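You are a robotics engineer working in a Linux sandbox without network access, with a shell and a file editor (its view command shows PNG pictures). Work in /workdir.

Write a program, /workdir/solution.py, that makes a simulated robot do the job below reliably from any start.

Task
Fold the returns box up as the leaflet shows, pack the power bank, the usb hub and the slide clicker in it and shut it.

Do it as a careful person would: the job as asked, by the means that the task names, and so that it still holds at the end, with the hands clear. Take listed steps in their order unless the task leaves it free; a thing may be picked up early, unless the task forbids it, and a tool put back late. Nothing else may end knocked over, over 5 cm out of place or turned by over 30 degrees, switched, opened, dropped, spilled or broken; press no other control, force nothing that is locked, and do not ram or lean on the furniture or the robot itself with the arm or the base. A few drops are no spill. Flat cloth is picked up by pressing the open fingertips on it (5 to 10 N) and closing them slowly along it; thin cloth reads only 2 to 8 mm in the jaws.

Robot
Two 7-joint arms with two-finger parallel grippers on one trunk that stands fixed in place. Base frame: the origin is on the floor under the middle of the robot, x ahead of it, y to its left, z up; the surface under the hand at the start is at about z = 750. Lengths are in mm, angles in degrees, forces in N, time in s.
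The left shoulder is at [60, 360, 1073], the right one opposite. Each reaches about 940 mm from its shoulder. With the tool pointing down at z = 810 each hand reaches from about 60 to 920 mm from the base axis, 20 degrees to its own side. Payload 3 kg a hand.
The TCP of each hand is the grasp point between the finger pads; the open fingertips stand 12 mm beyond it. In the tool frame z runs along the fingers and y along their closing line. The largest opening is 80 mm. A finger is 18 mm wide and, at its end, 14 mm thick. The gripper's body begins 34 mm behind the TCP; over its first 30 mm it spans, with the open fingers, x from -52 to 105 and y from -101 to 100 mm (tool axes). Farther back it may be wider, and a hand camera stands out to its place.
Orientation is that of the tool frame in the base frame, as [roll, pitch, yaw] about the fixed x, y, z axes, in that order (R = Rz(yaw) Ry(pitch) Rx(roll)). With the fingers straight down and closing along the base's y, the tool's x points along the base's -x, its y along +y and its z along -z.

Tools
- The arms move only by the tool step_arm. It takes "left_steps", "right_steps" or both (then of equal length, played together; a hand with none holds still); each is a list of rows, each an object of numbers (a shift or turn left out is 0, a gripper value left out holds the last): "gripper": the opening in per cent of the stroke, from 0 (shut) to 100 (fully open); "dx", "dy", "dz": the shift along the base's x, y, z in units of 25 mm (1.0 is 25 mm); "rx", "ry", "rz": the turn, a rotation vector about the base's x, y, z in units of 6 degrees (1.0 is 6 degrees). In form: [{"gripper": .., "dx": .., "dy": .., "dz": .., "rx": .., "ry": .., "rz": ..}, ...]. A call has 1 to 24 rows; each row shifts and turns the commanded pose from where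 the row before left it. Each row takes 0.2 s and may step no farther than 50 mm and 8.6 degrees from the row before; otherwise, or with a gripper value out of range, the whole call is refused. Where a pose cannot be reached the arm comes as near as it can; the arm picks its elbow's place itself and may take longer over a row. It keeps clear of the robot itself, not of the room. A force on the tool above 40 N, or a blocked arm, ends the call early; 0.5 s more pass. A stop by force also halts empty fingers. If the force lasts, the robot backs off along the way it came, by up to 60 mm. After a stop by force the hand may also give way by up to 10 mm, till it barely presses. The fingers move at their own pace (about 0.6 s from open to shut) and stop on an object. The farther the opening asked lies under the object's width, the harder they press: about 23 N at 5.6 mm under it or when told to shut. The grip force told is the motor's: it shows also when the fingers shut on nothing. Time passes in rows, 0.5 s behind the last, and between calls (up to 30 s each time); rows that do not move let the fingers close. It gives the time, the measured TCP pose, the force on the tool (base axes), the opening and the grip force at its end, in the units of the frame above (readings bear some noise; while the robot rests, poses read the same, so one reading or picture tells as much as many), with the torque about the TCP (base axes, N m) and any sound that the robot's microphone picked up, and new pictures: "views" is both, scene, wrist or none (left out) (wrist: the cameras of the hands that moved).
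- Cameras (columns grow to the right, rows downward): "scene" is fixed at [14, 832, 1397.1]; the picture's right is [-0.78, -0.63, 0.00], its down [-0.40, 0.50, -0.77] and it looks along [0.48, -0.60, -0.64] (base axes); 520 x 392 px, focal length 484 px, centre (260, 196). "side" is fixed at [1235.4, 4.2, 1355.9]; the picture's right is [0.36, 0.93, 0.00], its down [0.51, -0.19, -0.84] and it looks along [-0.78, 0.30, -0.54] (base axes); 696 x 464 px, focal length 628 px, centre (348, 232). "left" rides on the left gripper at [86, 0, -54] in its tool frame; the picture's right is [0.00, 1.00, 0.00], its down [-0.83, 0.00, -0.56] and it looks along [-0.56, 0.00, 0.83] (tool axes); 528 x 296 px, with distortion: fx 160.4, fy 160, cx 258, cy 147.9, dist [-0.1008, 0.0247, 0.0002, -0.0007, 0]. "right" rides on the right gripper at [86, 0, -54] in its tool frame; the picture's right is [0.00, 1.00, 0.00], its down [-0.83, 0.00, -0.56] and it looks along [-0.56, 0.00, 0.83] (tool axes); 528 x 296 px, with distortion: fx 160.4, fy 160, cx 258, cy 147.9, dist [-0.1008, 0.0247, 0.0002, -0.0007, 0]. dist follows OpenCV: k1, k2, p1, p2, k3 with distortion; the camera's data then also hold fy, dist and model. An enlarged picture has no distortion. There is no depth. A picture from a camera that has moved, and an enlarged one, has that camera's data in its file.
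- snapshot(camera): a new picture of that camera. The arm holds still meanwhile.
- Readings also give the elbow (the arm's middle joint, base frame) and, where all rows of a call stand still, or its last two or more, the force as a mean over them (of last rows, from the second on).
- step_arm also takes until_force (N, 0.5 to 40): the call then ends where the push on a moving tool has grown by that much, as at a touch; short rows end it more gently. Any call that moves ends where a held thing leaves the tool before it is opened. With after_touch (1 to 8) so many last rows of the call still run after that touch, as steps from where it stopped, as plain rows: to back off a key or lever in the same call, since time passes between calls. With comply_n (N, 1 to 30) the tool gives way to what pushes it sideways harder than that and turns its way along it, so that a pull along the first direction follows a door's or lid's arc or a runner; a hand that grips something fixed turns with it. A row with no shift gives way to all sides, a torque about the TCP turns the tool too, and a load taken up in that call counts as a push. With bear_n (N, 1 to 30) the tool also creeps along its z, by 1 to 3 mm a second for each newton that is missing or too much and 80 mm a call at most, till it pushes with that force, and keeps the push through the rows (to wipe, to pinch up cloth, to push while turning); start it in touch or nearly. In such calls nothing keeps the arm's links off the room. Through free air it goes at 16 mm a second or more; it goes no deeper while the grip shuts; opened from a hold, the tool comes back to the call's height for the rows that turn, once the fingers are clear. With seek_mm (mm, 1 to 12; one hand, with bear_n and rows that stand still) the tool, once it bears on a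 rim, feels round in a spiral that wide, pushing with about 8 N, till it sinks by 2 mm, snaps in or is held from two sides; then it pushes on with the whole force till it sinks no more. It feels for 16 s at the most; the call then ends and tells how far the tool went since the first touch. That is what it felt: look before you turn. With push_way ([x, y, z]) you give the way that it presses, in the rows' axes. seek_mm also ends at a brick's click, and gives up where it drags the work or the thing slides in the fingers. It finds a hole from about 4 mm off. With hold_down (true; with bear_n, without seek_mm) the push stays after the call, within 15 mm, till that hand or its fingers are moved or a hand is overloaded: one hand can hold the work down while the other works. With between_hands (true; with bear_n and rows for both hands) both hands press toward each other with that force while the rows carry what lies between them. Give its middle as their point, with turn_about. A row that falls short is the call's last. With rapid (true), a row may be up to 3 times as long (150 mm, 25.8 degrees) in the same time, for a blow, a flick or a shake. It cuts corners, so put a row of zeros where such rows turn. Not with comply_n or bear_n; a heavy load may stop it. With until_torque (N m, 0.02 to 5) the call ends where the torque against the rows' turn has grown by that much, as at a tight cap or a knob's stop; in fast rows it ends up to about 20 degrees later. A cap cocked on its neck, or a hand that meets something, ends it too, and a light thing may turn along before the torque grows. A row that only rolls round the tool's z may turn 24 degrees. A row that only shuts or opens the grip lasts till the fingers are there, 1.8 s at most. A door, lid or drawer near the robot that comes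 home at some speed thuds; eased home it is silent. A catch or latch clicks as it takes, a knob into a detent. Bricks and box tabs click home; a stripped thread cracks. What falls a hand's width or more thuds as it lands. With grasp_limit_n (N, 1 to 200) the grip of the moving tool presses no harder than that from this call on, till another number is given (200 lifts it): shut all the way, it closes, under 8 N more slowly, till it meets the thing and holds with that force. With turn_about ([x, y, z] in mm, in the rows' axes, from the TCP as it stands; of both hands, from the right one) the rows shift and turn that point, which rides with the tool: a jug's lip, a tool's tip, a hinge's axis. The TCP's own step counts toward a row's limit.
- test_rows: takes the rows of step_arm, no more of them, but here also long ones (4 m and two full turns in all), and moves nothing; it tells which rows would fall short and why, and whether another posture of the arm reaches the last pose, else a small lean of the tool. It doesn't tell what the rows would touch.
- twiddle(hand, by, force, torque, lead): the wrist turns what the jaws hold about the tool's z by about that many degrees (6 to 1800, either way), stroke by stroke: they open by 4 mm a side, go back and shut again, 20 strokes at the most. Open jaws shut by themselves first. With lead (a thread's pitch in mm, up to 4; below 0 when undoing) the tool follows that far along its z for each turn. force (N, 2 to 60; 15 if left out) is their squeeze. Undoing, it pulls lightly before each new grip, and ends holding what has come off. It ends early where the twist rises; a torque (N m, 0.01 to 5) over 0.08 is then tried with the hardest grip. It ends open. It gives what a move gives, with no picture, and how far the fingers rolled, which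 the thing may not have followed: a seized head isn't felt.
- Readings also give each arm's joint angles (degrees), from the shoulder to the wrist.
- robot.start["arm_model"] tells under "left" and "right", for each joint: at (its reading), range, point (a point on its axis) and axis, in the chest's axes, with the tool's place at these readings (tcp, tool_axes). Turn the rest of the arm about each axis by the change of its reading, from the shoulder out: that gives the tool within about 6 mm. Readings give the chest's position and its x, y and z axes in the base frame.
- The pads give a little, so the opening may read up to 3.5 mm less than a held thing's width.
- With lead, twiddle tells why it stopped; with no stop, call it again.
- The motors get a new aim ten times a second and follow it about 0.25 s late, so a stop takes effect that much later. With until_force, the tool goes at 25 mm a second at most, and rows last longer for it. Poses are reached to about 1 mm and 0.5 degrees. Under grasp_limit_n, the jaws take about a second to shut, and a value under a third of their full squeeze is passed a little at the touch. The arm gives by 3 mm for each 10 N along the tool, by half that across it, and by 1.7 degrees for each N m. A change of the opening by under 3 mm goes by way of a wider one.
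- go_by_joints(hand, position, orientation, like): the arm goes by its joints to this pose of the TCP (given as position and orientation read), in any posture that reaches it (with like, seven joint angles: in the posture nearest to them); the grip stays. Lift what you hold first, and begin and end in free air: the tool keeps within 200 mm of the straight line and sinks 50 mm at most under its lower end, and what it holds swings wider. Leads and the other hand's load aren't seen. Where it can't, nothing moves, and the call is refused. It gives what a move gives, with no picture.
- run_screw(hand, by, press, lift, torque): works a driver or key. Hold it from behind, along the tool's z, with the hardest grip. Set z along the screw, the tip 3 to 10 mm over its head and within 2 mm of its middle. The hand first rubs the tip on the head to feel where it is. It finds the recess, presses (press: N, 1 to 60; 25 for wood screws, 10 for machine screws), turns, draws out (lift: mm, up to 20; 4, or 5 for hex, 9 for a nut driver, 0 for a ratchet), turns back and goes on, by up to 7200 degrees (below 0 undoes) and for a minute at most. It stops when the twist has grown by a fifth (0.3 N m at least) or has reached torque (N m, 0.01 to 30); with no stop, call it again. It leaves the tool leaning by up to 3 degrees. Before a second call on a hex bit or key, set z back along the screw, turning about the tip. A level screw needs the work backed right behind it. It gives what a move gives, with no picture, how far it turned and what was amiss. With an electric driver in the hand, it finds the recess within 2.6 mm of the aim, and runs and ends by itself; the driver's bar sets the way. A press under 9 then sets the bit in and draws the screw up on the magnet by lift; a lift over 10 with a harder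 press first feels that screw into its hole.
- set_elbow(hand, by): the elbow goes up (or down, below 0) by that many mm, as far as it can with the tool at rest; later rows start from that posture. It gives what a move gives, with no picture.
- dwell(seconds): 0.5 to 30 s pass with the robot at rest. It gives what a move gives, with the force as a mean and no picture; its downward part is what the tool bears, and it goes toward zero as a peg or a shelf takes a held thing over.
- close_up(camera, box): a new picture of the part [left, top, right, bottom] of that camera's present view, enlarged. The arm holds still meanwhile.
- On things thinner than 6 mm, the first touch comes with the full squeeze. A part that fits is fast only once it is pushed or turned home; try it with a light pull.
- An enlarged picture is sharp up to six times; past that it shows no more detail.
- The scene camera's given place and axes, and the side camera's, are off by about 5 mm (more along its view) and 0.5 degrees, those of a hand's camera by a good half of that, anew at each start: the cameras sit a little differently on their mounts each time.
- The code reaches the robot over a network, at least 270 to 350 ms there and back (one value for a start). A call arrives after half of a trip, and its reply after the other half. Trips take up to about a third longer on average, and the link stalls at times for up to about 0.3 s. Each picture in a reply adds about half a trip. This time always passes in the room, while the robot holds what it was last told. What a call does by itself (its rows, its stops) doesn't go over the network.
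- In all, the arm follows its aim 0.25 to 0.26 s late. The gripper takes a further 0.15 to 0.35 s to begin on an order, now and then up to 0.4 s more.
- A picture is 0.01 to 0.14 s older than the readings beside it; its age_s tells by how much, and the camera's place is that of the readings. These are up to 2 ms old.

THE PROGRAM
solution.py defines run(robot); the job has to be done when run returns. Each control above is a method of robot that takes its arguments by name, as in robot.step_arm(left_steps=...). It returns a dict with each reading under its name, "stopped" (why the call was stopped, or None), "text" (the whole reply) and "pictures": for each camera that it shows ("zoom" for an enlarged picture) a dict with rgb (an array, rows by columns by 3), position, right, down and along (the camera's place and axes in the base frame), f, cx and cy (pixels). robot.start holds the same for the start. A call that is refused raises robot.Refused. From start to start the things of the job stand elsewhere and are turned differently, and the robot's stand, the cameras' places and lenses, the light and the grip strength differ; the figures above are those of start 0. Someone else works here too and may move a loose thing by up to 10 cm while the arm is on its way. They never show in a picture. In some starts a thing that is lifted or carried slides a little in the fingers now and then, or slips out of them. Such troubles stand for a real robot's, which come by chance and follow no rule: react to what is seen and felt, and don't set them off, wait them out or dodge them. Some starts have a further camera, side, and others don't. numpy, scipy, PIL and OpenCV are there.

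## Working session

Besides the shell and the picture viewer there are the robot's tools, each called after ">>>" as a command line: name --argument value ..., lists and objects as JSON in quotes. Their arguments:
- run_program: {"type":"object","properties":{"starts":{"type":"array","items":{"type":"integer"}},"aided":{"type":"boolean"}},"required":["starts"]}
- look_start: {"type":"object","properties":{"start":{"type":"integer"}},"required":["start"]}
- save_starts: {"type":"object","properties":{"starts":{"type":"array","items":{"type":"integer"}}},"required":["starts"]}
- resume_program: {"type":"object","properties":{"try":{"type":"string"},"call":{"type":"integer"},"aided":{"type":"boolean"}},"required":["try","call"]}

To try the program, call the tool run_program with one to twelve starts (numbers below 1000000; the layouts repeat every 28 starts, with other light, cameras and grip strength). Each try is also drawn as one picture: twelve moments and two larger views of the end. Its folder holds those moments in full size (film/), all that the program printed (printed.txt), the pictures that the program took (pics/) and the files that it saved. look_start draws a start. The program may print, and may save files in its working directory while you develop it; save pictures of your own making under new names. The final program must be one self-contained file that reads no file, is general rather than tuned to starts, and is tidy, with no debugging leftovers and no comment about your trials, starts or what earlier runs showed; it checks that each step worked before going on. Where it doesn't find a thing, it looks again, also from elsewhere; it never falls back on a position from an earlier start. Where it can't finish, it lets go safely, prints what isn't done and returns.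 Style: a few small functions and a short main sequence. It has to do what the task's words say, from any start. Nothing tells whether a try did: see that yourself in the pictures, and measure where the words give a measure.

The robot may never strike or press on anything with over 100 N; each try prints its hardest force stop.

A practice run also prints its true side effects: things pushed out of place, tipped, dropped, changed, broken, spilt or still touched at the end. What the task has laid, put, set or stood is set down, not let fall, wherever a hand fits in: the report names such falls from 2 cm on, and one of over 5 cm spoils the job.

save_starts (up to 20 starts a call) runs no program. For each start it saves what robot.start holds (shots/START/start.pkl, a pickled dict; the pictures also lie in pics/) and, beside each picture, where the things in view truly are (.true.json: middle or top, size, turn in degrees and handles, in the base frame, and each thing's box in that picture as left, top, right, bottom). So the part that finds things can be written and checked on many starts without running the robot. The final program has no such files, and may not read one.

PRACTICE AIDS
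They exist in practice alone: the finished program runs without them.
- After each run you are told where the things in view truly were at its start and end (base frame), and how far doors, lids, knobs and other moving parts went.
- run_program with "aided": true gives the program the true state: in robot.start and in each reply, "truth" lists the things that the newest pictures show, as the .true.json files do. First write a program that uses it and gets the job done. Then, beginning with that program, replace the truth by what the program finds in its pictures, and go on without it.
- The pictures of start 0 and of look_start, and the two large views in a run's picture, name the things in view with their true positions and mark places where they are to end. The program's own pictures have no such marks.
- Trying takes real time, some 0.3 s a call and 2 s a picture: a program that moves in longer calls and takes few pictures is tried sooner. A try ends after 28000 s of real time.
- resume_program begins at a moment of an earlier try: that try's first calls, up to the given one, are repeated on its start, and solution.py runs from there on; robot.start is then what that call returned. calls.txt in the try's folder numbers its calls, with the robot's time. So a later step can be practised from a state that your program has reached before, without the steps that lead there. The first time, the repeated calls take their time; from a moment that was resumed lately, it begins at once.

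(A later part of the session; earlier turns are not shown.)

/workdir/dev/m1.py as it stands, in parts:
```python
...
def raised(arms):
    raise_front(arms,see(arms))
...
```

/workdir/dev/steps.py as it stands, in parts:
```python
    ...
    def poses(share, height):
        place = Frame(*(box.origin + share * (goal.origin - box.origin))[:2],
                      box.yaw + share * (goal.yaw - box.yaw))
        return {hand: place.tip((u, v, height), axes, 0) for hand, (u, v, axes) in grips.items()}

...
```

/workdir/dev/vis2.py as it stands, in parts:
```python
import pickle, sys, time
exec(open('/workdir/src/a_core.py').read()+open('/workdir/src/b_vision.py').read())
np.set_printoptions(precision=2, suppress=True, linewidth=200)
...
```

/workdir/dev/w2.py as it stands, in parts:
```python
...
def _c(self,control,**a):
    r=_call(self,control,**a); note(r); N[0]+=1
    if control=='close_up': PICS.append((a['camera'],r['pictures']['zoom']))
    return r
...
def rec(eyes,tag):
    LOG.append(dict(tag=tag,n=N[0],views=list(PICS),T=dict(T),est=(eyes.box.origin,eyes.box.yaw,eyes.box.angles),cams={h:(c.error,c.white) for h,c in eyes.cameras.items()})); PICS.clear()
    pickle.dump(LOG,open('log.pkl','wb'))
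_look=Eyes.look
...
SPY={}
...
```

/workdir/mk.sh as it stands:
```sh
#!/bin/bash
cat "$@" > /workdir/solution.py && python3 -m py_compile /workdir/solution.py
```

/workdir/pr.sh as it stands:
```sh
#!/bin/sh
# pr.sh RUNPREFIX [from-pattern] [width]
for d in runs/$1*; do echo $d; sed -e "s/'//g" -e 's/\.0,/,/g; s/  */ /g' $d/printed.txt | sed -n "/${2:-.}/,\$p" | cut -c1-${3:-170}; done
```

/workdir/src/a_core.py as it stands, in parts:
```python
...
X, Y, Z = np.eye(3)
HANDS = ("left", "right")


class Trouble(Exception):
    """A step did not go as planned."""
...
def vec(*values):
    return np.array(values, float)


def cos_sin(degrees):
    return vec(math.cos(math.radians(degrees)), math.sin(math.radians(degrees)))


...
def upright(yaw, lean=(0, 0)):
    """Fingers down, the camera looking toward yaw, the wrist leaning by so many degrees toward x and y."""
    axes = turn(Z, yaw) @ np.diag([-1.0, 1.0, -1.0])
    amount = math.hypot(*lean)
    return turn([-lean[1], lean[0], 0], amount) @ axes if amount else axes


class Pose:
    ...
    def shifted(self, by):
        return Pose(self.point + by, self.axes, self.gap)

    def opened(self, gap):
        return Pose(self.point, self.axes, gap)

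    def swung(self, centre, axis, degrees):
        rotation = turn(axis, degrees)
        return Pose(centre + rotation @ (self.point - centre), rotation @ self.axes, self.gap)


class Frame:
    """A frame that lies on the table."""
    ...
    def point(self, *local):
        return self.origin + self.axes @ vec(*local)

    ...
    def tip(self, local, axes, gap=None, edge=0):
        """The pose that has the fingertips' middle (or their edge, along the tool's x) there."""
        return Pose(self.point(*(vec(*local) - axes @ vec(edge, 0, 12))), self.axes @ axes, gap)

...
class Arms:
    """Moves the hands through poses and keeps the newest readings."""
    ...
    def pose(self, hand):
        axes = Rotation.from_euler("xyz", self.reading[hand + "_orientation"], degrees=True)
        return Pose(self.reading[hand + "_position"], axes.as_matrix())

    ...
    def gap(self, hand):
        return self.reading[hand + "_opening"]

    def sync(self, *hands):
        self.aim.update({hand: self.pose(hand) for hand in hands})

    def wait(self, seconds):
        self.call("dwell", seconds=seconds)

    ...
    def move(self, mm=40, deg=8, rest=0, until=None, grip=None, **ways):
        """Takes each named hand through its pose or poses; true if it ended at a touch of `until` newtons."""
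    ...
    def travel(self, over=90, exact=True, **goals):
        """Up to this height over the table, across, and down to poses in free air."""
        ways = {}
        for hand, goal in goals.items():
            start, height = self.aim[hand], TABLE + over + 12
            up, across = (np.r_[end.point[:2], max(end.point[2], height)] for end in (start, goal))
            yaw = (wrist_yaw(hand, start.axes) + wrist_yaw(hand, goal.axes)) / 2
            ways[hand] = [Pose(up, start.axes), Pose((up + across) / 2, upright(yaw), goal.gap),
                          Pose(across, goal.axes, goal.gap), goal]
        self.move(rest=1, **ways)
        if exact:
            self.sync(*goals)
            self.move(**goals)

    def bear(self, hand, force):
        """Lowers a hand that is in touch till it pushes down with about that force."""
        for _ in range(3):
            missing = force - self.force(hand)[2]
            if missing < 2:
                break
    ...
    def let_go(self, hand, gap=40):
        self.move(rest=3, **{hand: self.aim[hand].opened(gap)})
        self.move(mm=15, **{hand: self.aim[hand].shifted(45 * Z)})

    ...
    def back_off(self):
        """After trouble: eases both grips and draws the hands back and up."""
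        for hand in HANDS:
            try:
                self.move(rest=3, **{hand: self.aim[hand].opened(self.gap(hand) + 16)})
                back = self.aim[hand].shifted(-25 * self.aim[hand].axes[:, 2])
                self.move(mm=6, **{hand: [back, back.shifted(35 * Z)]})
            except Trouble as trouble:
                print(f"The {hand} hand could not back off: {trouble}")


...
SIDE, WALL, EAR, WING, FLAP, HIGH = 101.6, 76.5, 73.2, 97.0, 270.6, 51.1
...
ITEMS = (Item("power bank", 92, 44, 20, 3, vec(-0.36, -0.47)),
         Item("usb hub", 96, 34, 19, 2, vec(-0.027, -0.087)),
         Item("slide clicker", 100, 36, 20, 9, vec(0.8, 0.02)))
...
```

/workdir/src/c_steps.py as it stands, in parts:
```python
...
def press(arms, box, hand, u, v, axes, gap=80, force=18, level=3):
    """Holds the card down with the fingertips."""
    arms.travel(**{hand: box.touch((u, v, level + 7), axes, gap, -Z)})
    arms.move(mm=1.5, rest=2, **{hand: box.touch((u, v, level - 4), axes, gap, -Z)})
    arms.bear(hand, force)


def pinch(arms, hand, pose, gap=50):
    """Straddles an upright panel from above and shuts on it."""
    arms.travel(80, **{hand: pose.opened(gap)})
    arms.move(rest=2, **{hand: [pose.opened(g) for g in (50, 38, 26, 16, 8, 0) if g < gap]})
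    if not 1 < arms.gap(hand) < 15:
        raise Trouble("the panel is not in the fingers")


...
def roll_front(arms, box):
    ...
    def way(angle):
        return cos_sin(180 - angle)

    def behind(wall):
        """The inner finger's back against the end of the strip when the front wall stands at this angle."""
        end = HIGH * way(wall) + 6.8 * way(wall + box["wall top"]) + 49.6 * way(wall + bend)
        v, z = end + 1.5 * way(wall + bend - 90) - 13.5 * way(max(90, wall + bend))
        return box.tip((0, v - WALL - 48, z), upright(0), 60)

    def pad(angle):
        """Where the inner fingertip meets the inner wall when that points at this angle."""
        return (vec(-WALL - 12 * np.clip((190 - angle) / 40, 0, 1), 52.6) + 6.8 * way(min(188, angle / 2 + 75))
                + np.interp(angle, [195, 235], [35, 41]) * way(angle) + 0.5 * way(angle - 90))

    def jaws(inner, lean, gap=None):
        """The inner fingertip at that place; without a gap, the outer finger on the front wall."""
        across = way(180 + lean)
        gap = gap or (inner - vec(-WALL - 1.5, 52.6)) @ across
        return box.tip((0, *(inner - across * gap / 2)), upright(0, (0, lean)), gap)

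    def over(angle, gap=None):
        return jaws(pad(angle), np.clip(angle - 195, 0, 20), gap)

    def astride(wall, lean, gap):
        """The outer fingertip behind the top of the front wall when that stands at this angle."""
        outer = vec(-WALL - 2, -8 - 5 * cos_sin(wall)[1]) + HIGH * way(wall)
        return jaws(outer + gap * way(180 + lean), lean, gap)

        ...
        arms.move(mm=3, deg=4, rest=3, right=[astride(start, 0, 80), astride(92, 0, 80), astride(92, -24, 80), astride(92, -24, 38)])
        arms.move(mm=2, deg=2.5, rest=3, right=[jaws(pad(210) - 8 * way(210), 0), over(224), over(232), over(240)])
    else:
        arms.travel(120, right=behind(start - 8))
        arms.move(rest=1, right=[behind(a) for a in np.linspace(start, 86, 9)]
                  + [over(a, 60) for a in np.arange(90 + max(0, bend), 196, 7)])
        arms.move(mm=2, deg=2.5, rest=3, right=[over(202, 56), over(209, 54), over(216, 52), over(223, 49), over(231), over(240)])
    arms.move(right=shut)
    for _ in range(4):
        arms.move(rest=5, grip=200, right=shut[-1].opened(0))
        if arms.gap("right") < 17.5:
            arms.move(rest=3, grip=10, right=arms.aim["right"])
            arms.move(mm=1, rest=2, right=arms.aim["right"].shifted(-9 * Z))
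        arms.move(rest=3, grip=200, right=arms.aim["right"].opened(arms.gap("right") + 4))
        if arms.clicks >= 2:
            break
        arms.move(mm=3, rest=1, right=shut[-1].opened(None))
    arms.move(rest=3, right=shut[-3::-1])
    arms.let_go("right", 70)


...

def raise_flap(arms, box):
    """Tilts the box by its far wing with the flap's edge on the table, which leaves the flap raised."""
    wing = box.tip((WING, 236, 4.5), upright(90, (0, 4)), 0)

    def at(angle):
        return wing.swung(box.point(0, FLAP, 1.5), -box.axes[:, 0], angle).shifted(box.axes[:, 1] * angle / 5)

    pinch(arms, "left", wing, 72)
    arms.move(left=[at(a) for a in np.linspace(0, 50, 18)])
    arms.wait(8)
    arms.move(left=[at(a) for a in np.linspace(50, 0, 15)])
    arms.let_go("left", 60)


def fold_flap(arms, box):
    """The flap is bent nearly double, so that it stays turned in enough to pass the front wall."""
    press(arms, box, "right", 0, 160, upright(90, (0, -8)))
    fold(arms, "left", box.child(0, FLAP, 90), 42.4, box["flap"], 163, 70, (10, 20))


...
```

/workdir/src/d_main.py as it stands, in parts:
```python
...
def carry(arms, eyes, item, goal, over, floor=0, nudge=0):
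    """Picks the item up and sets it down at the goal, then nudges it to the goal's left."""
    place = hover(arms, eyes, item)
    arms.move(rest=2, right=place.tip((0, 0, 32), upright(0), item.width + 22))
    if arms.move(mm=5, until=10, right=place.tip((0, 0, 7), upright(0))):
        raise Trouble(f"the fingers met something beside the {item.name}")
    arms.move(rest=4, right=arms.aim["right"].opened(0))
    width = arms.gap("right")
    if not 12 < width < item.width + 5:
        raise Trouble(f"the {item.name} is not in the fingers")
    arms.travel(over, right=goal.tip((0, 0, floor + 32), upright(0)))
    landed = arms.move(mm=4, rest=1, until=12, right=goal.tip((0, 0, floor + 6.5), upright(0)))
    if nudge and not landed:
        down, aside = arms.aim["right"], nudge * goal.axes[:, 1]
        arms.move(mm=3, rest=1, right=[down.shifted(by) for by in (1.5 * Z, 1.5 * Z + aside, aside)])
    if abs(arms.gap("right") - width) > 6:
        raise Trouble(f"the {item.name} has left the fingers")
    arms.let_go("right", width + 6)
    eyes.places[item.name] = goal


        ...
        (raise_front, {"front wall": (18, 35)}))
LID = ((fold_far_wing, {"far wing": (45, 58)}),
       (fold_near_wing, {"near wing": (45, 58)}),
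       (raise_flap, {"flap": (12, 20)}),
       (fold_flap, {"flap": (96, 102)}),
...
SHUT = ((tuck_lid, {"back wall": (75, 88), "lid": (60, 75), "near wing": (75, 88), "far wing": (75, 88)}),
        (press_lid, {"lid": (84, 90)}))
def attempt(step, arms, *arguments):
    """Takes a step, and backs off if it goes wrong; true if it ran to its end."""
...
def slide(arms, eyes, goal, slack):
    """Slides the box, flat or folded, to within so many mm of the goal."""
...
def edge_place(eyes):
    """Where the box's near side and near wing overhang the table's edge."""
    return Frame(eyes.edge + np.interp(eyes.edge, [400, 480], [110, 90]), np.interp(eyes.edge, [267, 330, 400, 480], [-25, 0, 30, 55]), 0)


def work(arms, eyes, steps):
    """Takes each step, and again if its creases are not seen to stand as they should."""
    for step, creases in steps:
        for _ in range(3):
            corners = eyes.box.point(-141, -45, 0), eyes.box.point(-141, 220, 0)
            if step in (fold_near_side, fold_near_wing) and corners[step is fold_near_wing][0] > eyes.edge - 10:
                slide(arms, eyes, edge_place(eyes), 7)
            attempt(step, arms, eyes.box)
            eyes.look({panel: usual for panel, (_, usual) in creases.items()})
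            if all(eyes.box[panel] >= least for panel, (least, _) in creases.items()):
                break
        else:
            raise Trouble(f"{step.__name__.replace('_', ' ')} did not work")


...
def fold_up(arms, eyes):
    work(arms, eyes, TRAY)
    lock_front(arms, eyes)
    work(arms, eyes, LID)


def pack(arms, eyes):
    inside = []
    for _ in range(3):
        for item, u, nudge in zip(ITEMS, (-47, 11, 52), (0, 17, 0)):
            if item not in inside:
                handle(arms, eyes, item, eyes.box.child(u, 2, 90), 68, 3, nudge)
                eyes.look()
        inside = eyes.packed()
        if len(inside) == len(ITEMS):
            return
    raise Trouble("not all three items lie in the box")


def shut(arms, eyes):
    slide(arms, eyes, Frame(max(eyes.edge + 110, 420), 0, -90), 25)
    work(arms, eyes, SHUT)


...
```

View /workdir/runs/063_start12/film.png

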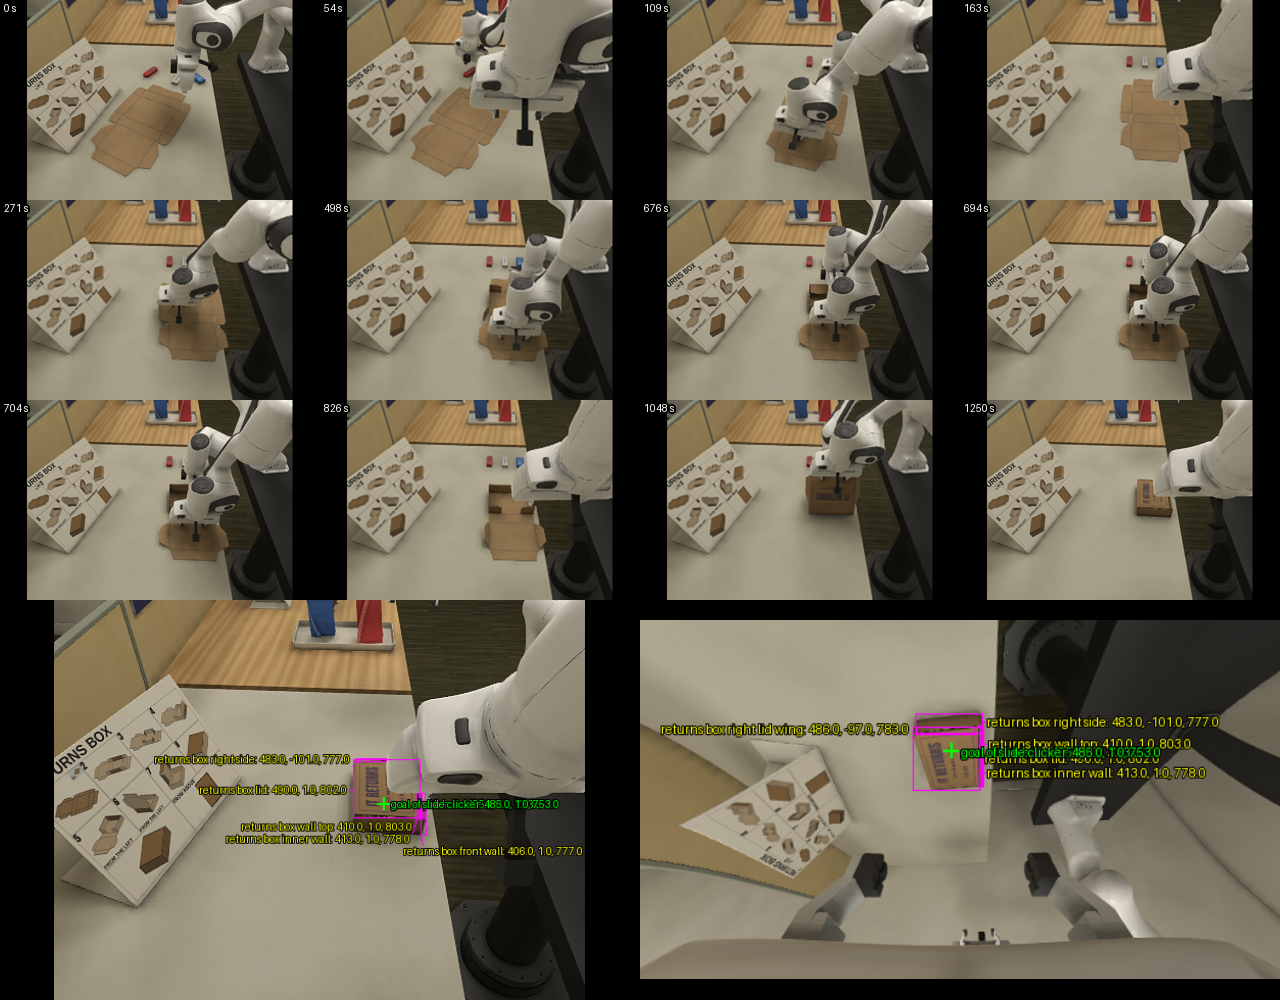

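```bash
cd /workdir; cp -r src src_063; for s in 0 7 17; do ./pr.sh 063_start$s . 175 | sed -e 's/ clk.*//' | awk '/seat_tabs/{exit} {print}' | grep -v hover | head -64 | cut -c1-150 | awk '/tip/{n++; if(n>14) next} {print}'; done
```

```text
runs/063_start0
find_all 5 316.0 {power: [504, -8, 50.0], usb h: [660, 112, 80.0], slide: [624, -4, -30.0]} 
carry 46 87 [487.7 323.1] -22.0 err [-3.3 -5.9]
slide_blank: stopped in row 17 (right hand): the force on the tool passed its limit at 40 N (the readings are from after the stop); the commanded pose
slide_blank 74 159 [451.1 134.7] -10.1 err [-3.9 -6.3]
slide_blank 87 198 [428.7 13.1] -1.5 err [-4.3 -5.9]
slide_blank 112 246 [432.2 18.9] -1.3 err [-0.8 -0.1]
raise_far_panels 128 291 [439.1 18.2] -0.6 err [ 0.1 -0.8] fs:16/18 fw:14/16
fold_near_side 145 358 [442.4 18.3] -0.3 err [ 0.4 -0.7] ns:88/89 nfe:-22/-21 nbe:-23/-21
fold_far_side 166 435 [442. 18.9] -0.3 err [ 0. -0.1] fs:89/88 ffe:-17/-17 fbe:-17/-17
fold_front_ears 190 531 [441.2 18.8] -0.9 err [ 0.2 -0.2] nfe:90/91 ffe:90/90
fold_back_ears 215 630 [441.5 18.6] -0.8 err [ 0.5 -0.4] nbe:91/89 fbe:90/90
raise_front 232 668 [439.4 18.1] -0.6 err [-0.6 0.1] fw:38/37
 238 tip [-221.5 38.1] gap 59.8 0.1 F [-0.6 0. ] [36.6 1.4 1.4] [ 0.7 -0.1] 0
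 240 tip [-218.3 38.3] gap 59.8 0.0 F [ 0.4 -0.1] [36.6 1.3 1.4] [ 0.7 -0.1] 0
 243 tip [-62.6 46.4] gap 59.6 0.1 F [-0.4 3.3] [90.5 91.4 9.4] [ 0.7 -0.1] 0
 245 tip [-63.5 30.7] gap 40.4 0.2 F [0.2 5.3] [89.8 97.9 41.6] [ 0.7 -0.1] 0
 247 tip [-70.7 35.4] gap 23.9 18.2 F [7.3 1.4] [89.2 96.5 62.7] [ 0.7 -0.1] 0
 249 tip [-71. 35.1] gap 24.0 22.4 F [6.6 2.2] [89.1 96.2 63.2] [ 0.7 -0.1] 0
 251 tip [-68.7 37.3] gap 29.4 3.2 F [1.8 1.5] [87.7 87.4 57. ] [ 0.7 -0.1] 0
 253 tip [-68.7 37.3] gap 29.4 3.1 F [2.3 2.5] [87.7 87.4 57. ] [ 0.7 -0.1] 0
 255 tip [-70.5 38.6] gap 18.8 23.8 F [-2.3 8.1] [90.5 94. 64.3] [0.6 0.9] 0
 257 tip [-70.1 38.3] gap 23.7 1.7 F [-0.7 4.5] [88.9 93.2 58.7] [0.6 0.9] 0
 259 tip [-70.1 38.3] gap 23.7 1.9 F [0.5 4.5] [88.9 93.2 58.6] [0.6 0.9] 0
 261 tip [-70.5 38.6] gap 18.6 22.9 F [-3.3 6.6] [90.5 95.5 62.1] [0.6 0.9] 0
 263 tip [-70.4 38.2] gap 22.1 4.3 F [0.3 4.4] [89.9 95.4 58.4] [0.6 0.9] 0
 265 tip [-69.9 37.3] gap 23.3 5.1 F [-1.3 5.6] [90.2 96.3 58.3] [0.6 0.9] 0
roll_front 282 746 [439.9 18.1] -0.6 err [-0.1 -0.9] fw:51/52 wt:42/57 iw:53/36
roll_front: stopped in row 4 (left hand): the force on the tool passed its limit at 40 N (the readings are from after the stop); the commanded pose is
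roll_front 308 800 [441.6 22.2] -0.9 err [-0.4 -0.8] fw:51/52 wt:42/57 iw:54/36
roll_front: stopped in row 4 (left hand): the force on the tool passed its limit at 40 N (the readings are from after the stop); the commanded pose is
roll_front 333 850 [441.8 21.3] -1.0 err [-0.2 -0.7] fw:51/52 wt:42/57 iw:56/36
roll_front 368 912 [441.9 19.6] -0.9 err [-0.1 -0.4] fw:88/90 wt:80/80 iw:100/99
runs/063_start7
find_all 5 472.0 {power: [700, 48, 50.0], usb h: [684, -108, 30.0], slide: [796, -100, 60.0]} 
carry: stopped in row 13 (right hand): the held thing left the tool; the commanded pose is now the measured one
find 32 472.0 {power: [652, -192, 70.0], usb h: [532, -330, 90.0], slide: [796, -100, 60.0]} 
find 56 472.0 {power: [622, -330, 90.0], usb h: [532, -330, 90.0], slide: [728, -124, 60.0]} 
carry 72 143 [708.4 332.9] -4.2 err [ 3.4 -0.1]
slide_blank 94 212 [585.2 87. ] 1.9 err [ 1.2 -0. ]
slide_blank 104 234 [565.8 55.5] -0.1 err [-0.2 -0.5]
slide_blank 129 285 [566.4 55.8] -0.3 err [ 0.4 -0.2]
raise_far_panels 146 334 [574.4 53.1] 0.7 err [1.4 0.1] fs:15/17 fw:13/15
fold_near_side 165 406 [576.4 53.5] 0.9 err [1.4 0.5] ns:89/91 nfe:-25/-26 nbe:-25/-26
fold_far_side 186 487 [575.6 53.8] 1.2 err [ 0.6 -0.2] fs:89/88 ffe:-16/-15 fbe:-16/-15
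fold_front_ears 211 586 [577.5 54. ] 1.4 err [1.5 0. ] nfe:90/90 ffe:90/90
fold_back_ears 237 687 [578.3 54.2] 1.4 err [1.3 0.2] nbe:90/89 fbe:91/90
raise_front 254 729 [579.7 53.9] 1.6 err [ 0.7 -0.1] fw:38/37
 260 tip [-218.4 37.1] gap 59.8 0.1 F [ 0.2 -0.5] [36.5 1.4 1.4] [-0.7 -0.9] 0
 262 tip [-218.2 38.8] gap 59.8 0.1 F [ 0.6 -0.4] [36.5 1.4 1.4] [-0.7 -0.9] 0
 265 tip [-65.7 47.4] gap 59.4 0.2 F [-1.2 4. ] [90.5 90.8 9.7] [-0.7 0.1] 0
 267 tip [-65.8 25.7] gap 40.0 0.2 F [1.7 5.1] [90.5 98.2 48.2] [-0.7 -0.9] 0
 269 tip [-73.3 29.7] gap 21.5 20.5 F [6.3 1.8] [90.5 73.9 94.9] [-0.7 -0.9] 0
roll_front: forced
 273 tip [-78.6 27.8] gap 37.0 0.7 F [ 0.3 -0.1] [87.7 74. 78.4] [-1. -9.9] 0
 275 tip [-70.2 86.1] gap 37.0 1.0 F [-0.3 -0.5] [86.6 71.6 69.7] [ -0. -12.9] 0
roll_front 285 786 [558.5 23.6] 7.4 err [1.5 0.6] fw:51/52 wt:51/56 iw:64/55
 291 tip [-79.4 21.7] gap 80.0 0.1 F [ 0.4 -0.8] [52. 56.2 54.6] [-0.6 -0.6] 0
 293 tip [-77.8 21.6] gap 80.0 0.0 F [0. 0.9] [52. 56.1 54.6] [-0.6 -0.6] 0
 296 tip [-58.9 45.8] gap 38.1 0.7 F [-1.8 -0.1] [86. 56.1 54.6] [0.9 3.3] 0
 299 tip [-65.8 23.7] gap 39.3 0.7 F [0.2 0.9] [87.9 78.1 75.2] [0.8 2.3] 0
 301 tip [-74.6 28. ] gap 19.3 11.7 F [6.1 0.4] [ 89.4 71.4 102.1] [1.5 0.2] 0
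 303 tip [-75.9 28.8] gap 14.7 23.9 F [2.4 1.4] [ 90.5 69.2 110.8] [1.5 0.2] 0
 305 tip [-76. 28.5] gap 15.0 11.6 F [4.3 1.2] [ 90.4 70.9 109.2] [1.5 0.2] 0
roll_front 320 850 [559.8 24.1] 7.7 err [0.8 0.1] fw:89/90 wt:80/79 iw:100/100
runs/063_start17
find_all 5 420.0 {power: [884, -56, 70.0], usb h: [468, -224, 80.0], slide: [620, -132, 130.0]} 
find 42 420.0 {power: [744, -108, 70.0], usb h: [480, -330, 90.0], slide: [570, -330, 90.0]} 
carry 58 124 [622.5 165.6] 24.7 err [1.5 0.6]
slide_blank 72 169 [534.6 43.5] 1.7 err [ 0.6 -0.5]
slide_blank 97 221 [534.2 44.4] 1.9 err [0.2 0.4]
slide_blank 107 242 [527. 37.7] 0.4 err [-0. 0.7]
raise_far_panels 124 292 [533.3 36.8] 0.8 err [0.3 0.8] fs:16/18 fw:12/16
fold_near_side 142 363 [535.3 37.7] 1.0 err [0.3 0.7] ns:91/90 nfe:-24/-24 nbe:-24/-24
fold_far_side 163 444 [534.9 37.9] 1.0 err [0.9 0.9] fs:91/89 ffe:-22/-21 fbe:-22/-21
fold_front_ears 188 545 [535.3 38.3] 0.9 err [0.3 0.3] nfe:90/90 ffe:90/91
fold_back_ears 213 645 [535.7 39. ] 1.1 err [0.7 1. ] nbe:90/90 fbe:91/90
raise_front 230 685 [536.4 39.3] 1.0 err [0.4 0.3] fw:38/37
 236 tip [-217.4 38.6] gap 60.1 0.0 F [-0.5 -0.4] [37.3 1.3 1.4] [-0.4 -0.3] 0
 238 tip [-218.5 38.1] gap 60.1 0.1 F [ 0.5 -0.3] [37.3 1.3 1.4] [-0.4 -0.3] 0
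 241 tip [-66.2 46.2] gap 59.6 0.0 F [-2.2 3.6] [90.5 92.9 9.4] [-0.4 -0.3] 0
 243 tip [-66.2 23.6] gap 40.2 1.5 F [3.7 0.4] [90. 97.7 50.4] [-0.4 -0.3] 0
 245 tip [-73.6 28.5] gap 24.3 23.9 F [8.7 3.6] [90.5 77.3 89.2] [-0.4 -1.3] 0
roll_front: forced
 249 tip [-76.3 29.1] gap 38.3 0.5 F [-0.2 2. ] [87.2 74.2 75.7] [ 0.5 -8.3] 0
 251 tip [-70.1 85.5] gap 38.3 0.0 F [-0.1 0.2] [52.2 56.9 53.2] [ 0.5 -9.3] 0
roll_front 256 738 [537.5 30.8] 1.1 err [0.5 0.8] fw:52/52 wt:52/57 iw:63/53
 263 tip [-77.5 21.1] gap 79.9 0.1 F [-0.2 -0.3] [52.1 56.8 53.2] [-0.5 -0.8] 0
 265 tip [-77. 21.6] gap 79.9 0.1 F [0.2 1.2] [52.1 56.8 53.2] [-0.5 -0.8] 0
 268 tip [-59.2 45.2] gap 38.0 1.5 F [-2.3 0.2] [80.6 57.9 53.8] [1.6 6.2] 0
 271 tip [-66.9 24.4] gap 39.9 0.9 F [1.3 1.1] [88. 76.5 81.4] [1.6 5.2] 0
 273 tip [-73.4 28.3] gap 19.8 7.7 F [12. -1.9] [ 89.3 71.9 101.1] [0.5 1.2] 0
 275 tip [-74.5 28.7] gap 14.1 24.9 F [7.7 1.4] [ 90.4 69.6 110.5] [0.5 1.2] 0
 277 tip [-74.8 28. ] gap 14.9 10.8 F [6.6 0.2] [ 89.9 73.2 107. ] [0.5 1.2] 0
roll_front 292 807 [537.8 34. ] 1.1 err [0.8 1. ] fw:90/90 wt:80/79 iw:100/100
```

```bash
cd /workdir; ./pr.sh 063_start0 'roll_front 282' 150 | head -32; sed -n '283,300p' runs/063_start0/calls.txt | tr '\n' ';'; ls runs/063_start0 runs/063_start0/film
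```

```text
runs/063_start0
roll_front 282 746 [439.9 18.1] -0.6 err [-0.1 -0.9] fw:51/52 wt:42/57 iw:53/36 clk 0 [0, -28, -17, 16] [23, -32, -13, 19]
 288 tip [-79.5 21.4] gap 80.0 0.1 F [-0.5 1.2] [44.3 67.1 41. ] [1.1 0.9] 0
 290 tip [-78.2 20.8] gap 80.0 0.1 F [ 1.3 -0.3] [44.9 67.8 40.9] [1.1 0.9] 0
 293 tip [-57.8 44.7] gap 38.7 1.3 F [-1.2 0.8] [78.6 69.2 40.5] [2. 9.9] 0
 296 tip [-63.8 21.4] gap 39.9 0.7 F [2.3 0.5] [88.7 95.1 61.6] [2.1 7.9] 0
roll_front: stopped in row 4 (left hand): the force on the tool passed its limit at 40 N (the readings are from after the stop); the commanded pose is
 301 tip [-63.7 23.7] gap 45.9 0.6 F [1.4 1.1] [88.1 90.9 53.6] [2.1 0.9] 0
 303 tip [-58.5 81.9] gap 45.7 0.1 F [-0.1 -0.1] [52.2 57. 35.6] [2.1 4.9] 0
roll_front 308 800 [441.6 22.2] -0.9 err [-0.4 -0.8] fw:51/52 wt:42/57 iw:54/36 clk 0 [-3, -28, -14, 16] [21, -32, -12, 21]
 313 tip [-78. 20.8] gap 79.4 0.1 F [0.9 1.1] [45.1 67.1 41.6] [0.4 0.8] 0
 315 tip [-78.3 21.5] gap 79.4 0.1 F [-0.5 1.4] [45.1 66.8 41.1] [0.4 0.8] 0
 318 tip [-58.7 45.9] gap 38.4 0.4 F [-0.9 1.4] [81.7 66.4 38.1] [1.3 6.8] 0
 321 tip [-67.4 25.4] gap 40.0 0.7 F [1.8 1.2] [88.7 93.8 62.5] [1.3 5.8] 0
roll_front: stopped in row 4 (left hand): the force on the tool passed its limit at 40 N (the readings are from after the stop); the commanded pose is
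 326 tip [-69. 27.1] gap 45.6 0.1 F [0.6 1.2] [88. 90.3 53.1] [ 0.5 -3.2] 0
 328 tip [-61.9 83.9] gap 45.6 0.1 F [-0.3 0. ] [52.2 57. 35.6] [ 0.4 -0.2] 0
roll_front 333 850 [441.8 21.3] -1.0 err [-0.2 -0.7] fw:51/52 wt:42/57 iw:56/36 clk 0 [-3, -28, -14, 15] [20, -32, -12, 22]
 339 tip [-76.2 24.3] gap 79.9 0.1 F [-0.6 -0.2] [46.6 63.9 39.8] [0.2 0.7] 0
 341 tip [-77.7 20.5] gap 79.9 0.1 F [0. 1.] [44.1 67.7 41.5] [0.2 0.7] 0
 344 tip [-61.5 41.7] gap 38.9 2.2 F [-2.3 0.7] [81.6 70.1 42.5] [1.2 2.7] 0
 347 tip [-68.8 22.5] gap 40.5 1.2 F [2.6 0.8] [88.6 92.8 62.1] [1.2 1.7] 0
 349 tip [-75.1 27. ] gap 22.2 18.6 F [10. 1.] [88.8 81.3 85.5] [ 1.3 -2.3] 0
 351 tip [-77.6 28.1] gap 13.9 22.8 F [2.6 6.2] [ 90.5 70.8 109.3] [ 1.3 -2.3] 0
 353 tip [-77.7 27.7] gap 14.2 10.2 F [3.2 5.3] [ 90.2 75. 105.2] [ 1.3 -2.3] 0
 355 tip [-77.5 21.8] gap 14.4 10.0 F [ 0.4 11.9] [ 90.5 79.9 100.5] [ 1.3 -2.3] 2
 357 tip [-77.4 21.4] gap 18.1 0.1 F [-0.1 0. ] [89.5 79.8 99.3] [ 1.3 -2.3] 2
 359 tip [-69.8 22.1] gap 36.9 0.0 F [-0.5 -0.1] [89.5 79.8 99.2] [ 1.3 -1.3] 2
 361 tip [-69.9 22.2] gap 69.8 0.1 F [-0. -0.1] [89.5 79.8 99.2] [ 1.3 -1.3] 2
 363 tip [-70.2 65.9] gap 69.8 0.1 F [-0.1 -0.5] [89.5 79.8 99.2] [ 1.3 -1.3] 2
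roll_front 368 912 [441.9 19.6] -0.9 err [-0.1 -0.4] fw:88/90 wt:80/80 iw:100/99 clk 2 [-1, -29, -16, 15] [21, -32, -13, 21]
seat_tabs 377 929 [442.8 20.3] -0.8 err [-0.2 -0.7] fw:88/89 wt:85/87 iw:96/92 clk 2 [-2, -29, -13, 14] [20, -33, -12, 22]
283 751.2 s step_arm;284 752.2 s step_arm;285 755.0 s step_arm;286 756.6 s step_arm;287 761.0 s step_arm;288 761.3 s snapshot;289 762.4 s step_arm;290 762.7 s snapshot;291 769.0 s step_arm;292 772.3 s step_arm;293 772.6 s snapshot;294 778.3 s step_arm;295 779.9 s step_arm;296 780.2 s snapshot;297 781.8 s step_arm;298 784.1 s step_arm;299 787.0 s step_arm;300 788.9 s step_arm;runs/063_start0:
calls.txt
film
film.png
log.pkl
pics
printed.txt
solution.py

runs/063_start0/film:
00_0s.png
01_120s.png
02_348s.png
03_714s.png
04_733s.png
05_793s.png
06_843s.png
07_884s.png
08_895s.png
09_1018s.png
10_1261s.png
11_1535s.png
```

```bash
cd /workdir; python3 - <<'EOF'
p='src/a_core.py'; s=open(p).read()
s=s.replace('''        if exact:
            self.sync(*goals)
            self.move(**goals)
''','''        if exact:
            self.correct(*goals)

    def correct(self, *hands):
        """Makes up for what the hands stand short of their poses."""
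        goals = {hand: self.aim[hand] for hand in hands}
        self.sync(*hands)
        self.move(**goals)
''')
s=s.replace("self.move(rest=3, **{hand: self.aim[hand].opened(self.gap(hand) + 16)})","self.move(rest=3, grip=HARD, **{hand: self.aim[hand].opened(self.gap(hand) + 16)})")
s=s.replace("self.move(rest=3, **{hand: self.aim[hand].opened(gap)})","self.move(rest=3, grip=HARD, **{hand: self.aim[hand].opened(gap)})")
s=s.replace('''HANDS = ("left", "right")
''','''HANDS = ("left", "right")
HARD = 200
''')
open(p,'w').write(s)

p='src/c_steps.py'; s=open(p).read()
s=s.replace("grip=200","grip=HARD")
old=s[s.index('    def astride(wall, lean, gap):'):s.index('    for _ in range(4):\n        arms.move(rest=5, grip=HARD')]
new='''    def astride(wall, gap=80, clear=0):
        """The outer fingertip behind the top of the front wall when that stands at this angle."""
        outer = vec(-WALL - clear, 1.5) + HIGH * way(wall) - 13 * way(max(66, wall)) + 1.5 * way(wall - 90)
        return jaws(outer + gap * way(156), -24, gap)

    stroke = (pad(247)[0] + 69.5) / cos_sin(20)[0]
    shut = [jaws(pad(247) - way(200) * d, 20) for d in np.linspace(0, stroke, 7)]
    press(arms, box, "left", 0, 150, upright(-90, (0, 15)), force=18)
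    if start > 80:
        arms.travel(right=shut[0].opened(shut[0].gap + 16))
    elif bend > 75:
        arms.travel(120, right=astride(start, clear=16))
        arms.move(mm=3, rest=3, right=[astride(a) for a in np.linspace(start, 90, 4)] + [astride(90, 38)])
        arms.move(mm=2, deg=2.5, rest=3, right=[jaws(pad(210) - 8 * way(210), 0), over(224), over(232), over(240)])
    else:
        arms.travel(120, right=behind(start - 8))
        arms.move(rest=1, right=[behind(a) for a in np.linspace(start, 86, 9)]
                  + [over(a, 60) for a in np.arange(90 + max(0, bend), 196, 7)])
        arms.move(mm=2, deg=2.5, rest=3, right=[over(202, 56), over(209, 54), over(216, 52), over(223, 49), over(231), over(240)])
    arms.correct("right")
    arms.move(mm=2, right=shut)
'''
s=s.replace(old,new)
s=s.replace("    arms.move(rest=3, right=shut[-3::-1])\n    arms.let_go(\"right\", 70)","    arms.move(rest=3, right=shut[0].shifted(6 * Z))\n    arms.let_go(\"right\", 70)")
old=s[s.index('def raise_flap'):s.index('def fold_flap')]
new='''def raise_flap(arms, box):
    """Pins the flap and tilts the rest of the box, held lightly by its near side, which leaves the flap raised."""
    side = box.tip((-SIDE, -35, 28), upright(90, (0, -18)), 0)

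    def at(angle):
        return side.swung(box.point(0, FLAP, 1.5), -box.axes[:, 0], angle).shifted(box.axes[:, 1] * angle / 30)

    press(arms, box, "left", 0, 289, upright(-90, (0, 25)))
    pinch(arms, "right", side, grip=9)
    arms.move(right=[at(a) for a in np.linspace(0, 46, 24)])
    arms.wait(8)
    arms.move(right=[at(a) for a in np.linspace(46, 12, 15)])
    arms.move(right=[at(a) for a in np.linspace(11, 0, 10)], left=[arms.aim["left"].shifted(z * Z) for z in range(5, 55, 5)])
    arms.let_go("right", 50)


'''
s=s.replace(old,new)
s=s.replace('''def pinch(arms, hand, pose, gap=50):''','''def pinch(arms, hand, pose, gap=50, grip=HARD):''')
s=s.replace('''    arms.move(rest=2, **{hand: [pose.opened(g) for g in (50, 38, 26, 16, 8, 0) if g < gap]})
''','''    arms.move(rest=2 if grip == HARD else 6, grip=grip, **{hand: [pose.opened(g) for g in (50, 38, 26, 16, 8, 0) if g < gap]})
''')
open(p,'w').write(s)

p='src/d_main.py'; s=open(p).read()
s=s.replace('''LID = ((fold_far_wing, {"far wing": (45, 58)}),
       (fold_near_wing, {"near wing": (45, 58)}),
       (raise_flap, {"flap": (12, 20)}),''','''WINGS = ((fold_far_wing, {"far wing": (45, 58)}),
         (fold_near_wing, {"near wing": (45, 58)}))
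LID = ((raise_flap, {"flap": (11, 18)}),''')
s=s.replace('''def work(arms, eyes, steps):
    """Takes each step, and again if its creases are not seen to stand as they should."""''','''def work(arms, eyes, steps, place=None):
    """Takes each step, with the box at that place, and again if its creases are not seen to stand as they should."""''')
s=s.replace('''                slide(arms, eyes, edge_place(eyes), 7)
            attempt(step''','''                slide(arms, eyes, edge_place(eyes), 7)
            if place:
                slide(arms, eyes, place, 18)
            attempt(step''')
s=s.replace('''    work(arms, eyes, LID)
''','''    work(arms, eyes, WINGS)
    work(arms, eyes, LID, Frame(np.clip(470, eyes.edge + 115, eyes.edge + 175), 25, -3))
''')
s=s.replace('''    slide(arms, eyes, Frame(max(eyes.edge + 110, 420), 0, -90), 25)
    work(arms, eyes, SHUT)''','''    work(arms, eyes, SHUT, Frame(max(eyes.edge + 115, 420), 0, -90))''')
s=s.replace('''    landed = arms.move(mm=4, rest=1, until=12, right=goal.tip((0, 0, floor + 6.5), upright(0)))
    if nudge and not landed:
        down, aside = arms.aim["right"], nudge * goal.axes[:, 1]
''','''    down, aside = goal.tip((0, 0, floor + 6.5), upright(0)), nudge * goal.axes[:, 1]
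    arms.move(mm=4, rest=1, until=12, right=down)
    if nudge and arms.pose("right").point[2] < down.point[2] + 5:
        down = arms.aim["right"]
''')
s=s.replace("zip(ITEMS, (-47, 11, 52), (0, 17, 0))","zip(ITEMS, (-47, 18, 52), (0, 23, 0))")
open(p,'w').write(s)

p='dev/w2.py'; s=open(p).read()
s=s.replace("    if control=='close_up':","    if control in('step_arm','go_by_joints','dwell'): MOVES.append((TAG[0],N[0],control,a,{k:v for k,v in r.items() if k not in('pictures','truth')},{h:self.aim[h].point for h in HANDS}))\n    if control=='close_up':")
s=s.replace("PICS=[]\n","PICS=[]; MOVES=[]\n")
s=s.replace("    pickle.dump(LOG,open('log.pkl','wb'))","    pickle.dump(LOG,open('log.pkl','wb')); pickle.dump(MOVES,open('moves.pkl','wb'))")
open(p,'w').write(s)
EOF
cat > dev/o1.py <<'EOF'

SPY['roll_front']=('right',['front wall','wall top','inner wall'])
SPY['raise_flap']=('right',['back wall','lid','flap'])
EOF
cat > dev/f1.py <<'EOF'
_mv=Arms.move; FORCED=[]
def mv(self,*a,**k):
    if TAG[0]=='roll_front' and k.get('grip')==200 and not FORCED and round(self.robot.start['left_position'][0]) in (519,):
        FORCED.append(1); raise Trouble('forced')
    return _mv(self,*a,**k)
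Arms.move=mv
_p=print; OUT=open('out.txt','w')
def print(*a):
    _p(*a,file=OUT); OUT.flush()
    if isinstance(a[0],str) and (a[0].endswith('.') or ': ' in a[0]): _p(a[0][:130])
EOF
sed -i 's#\$d/printed.txt#$(ls $d/out.txt $d/printed.txt 2>/dev/null | head -1)#' pr.sh
./mk.sh src/*.py dev/w2.py dev/o1.py dev/f1.py
```

```text
(no output)
```

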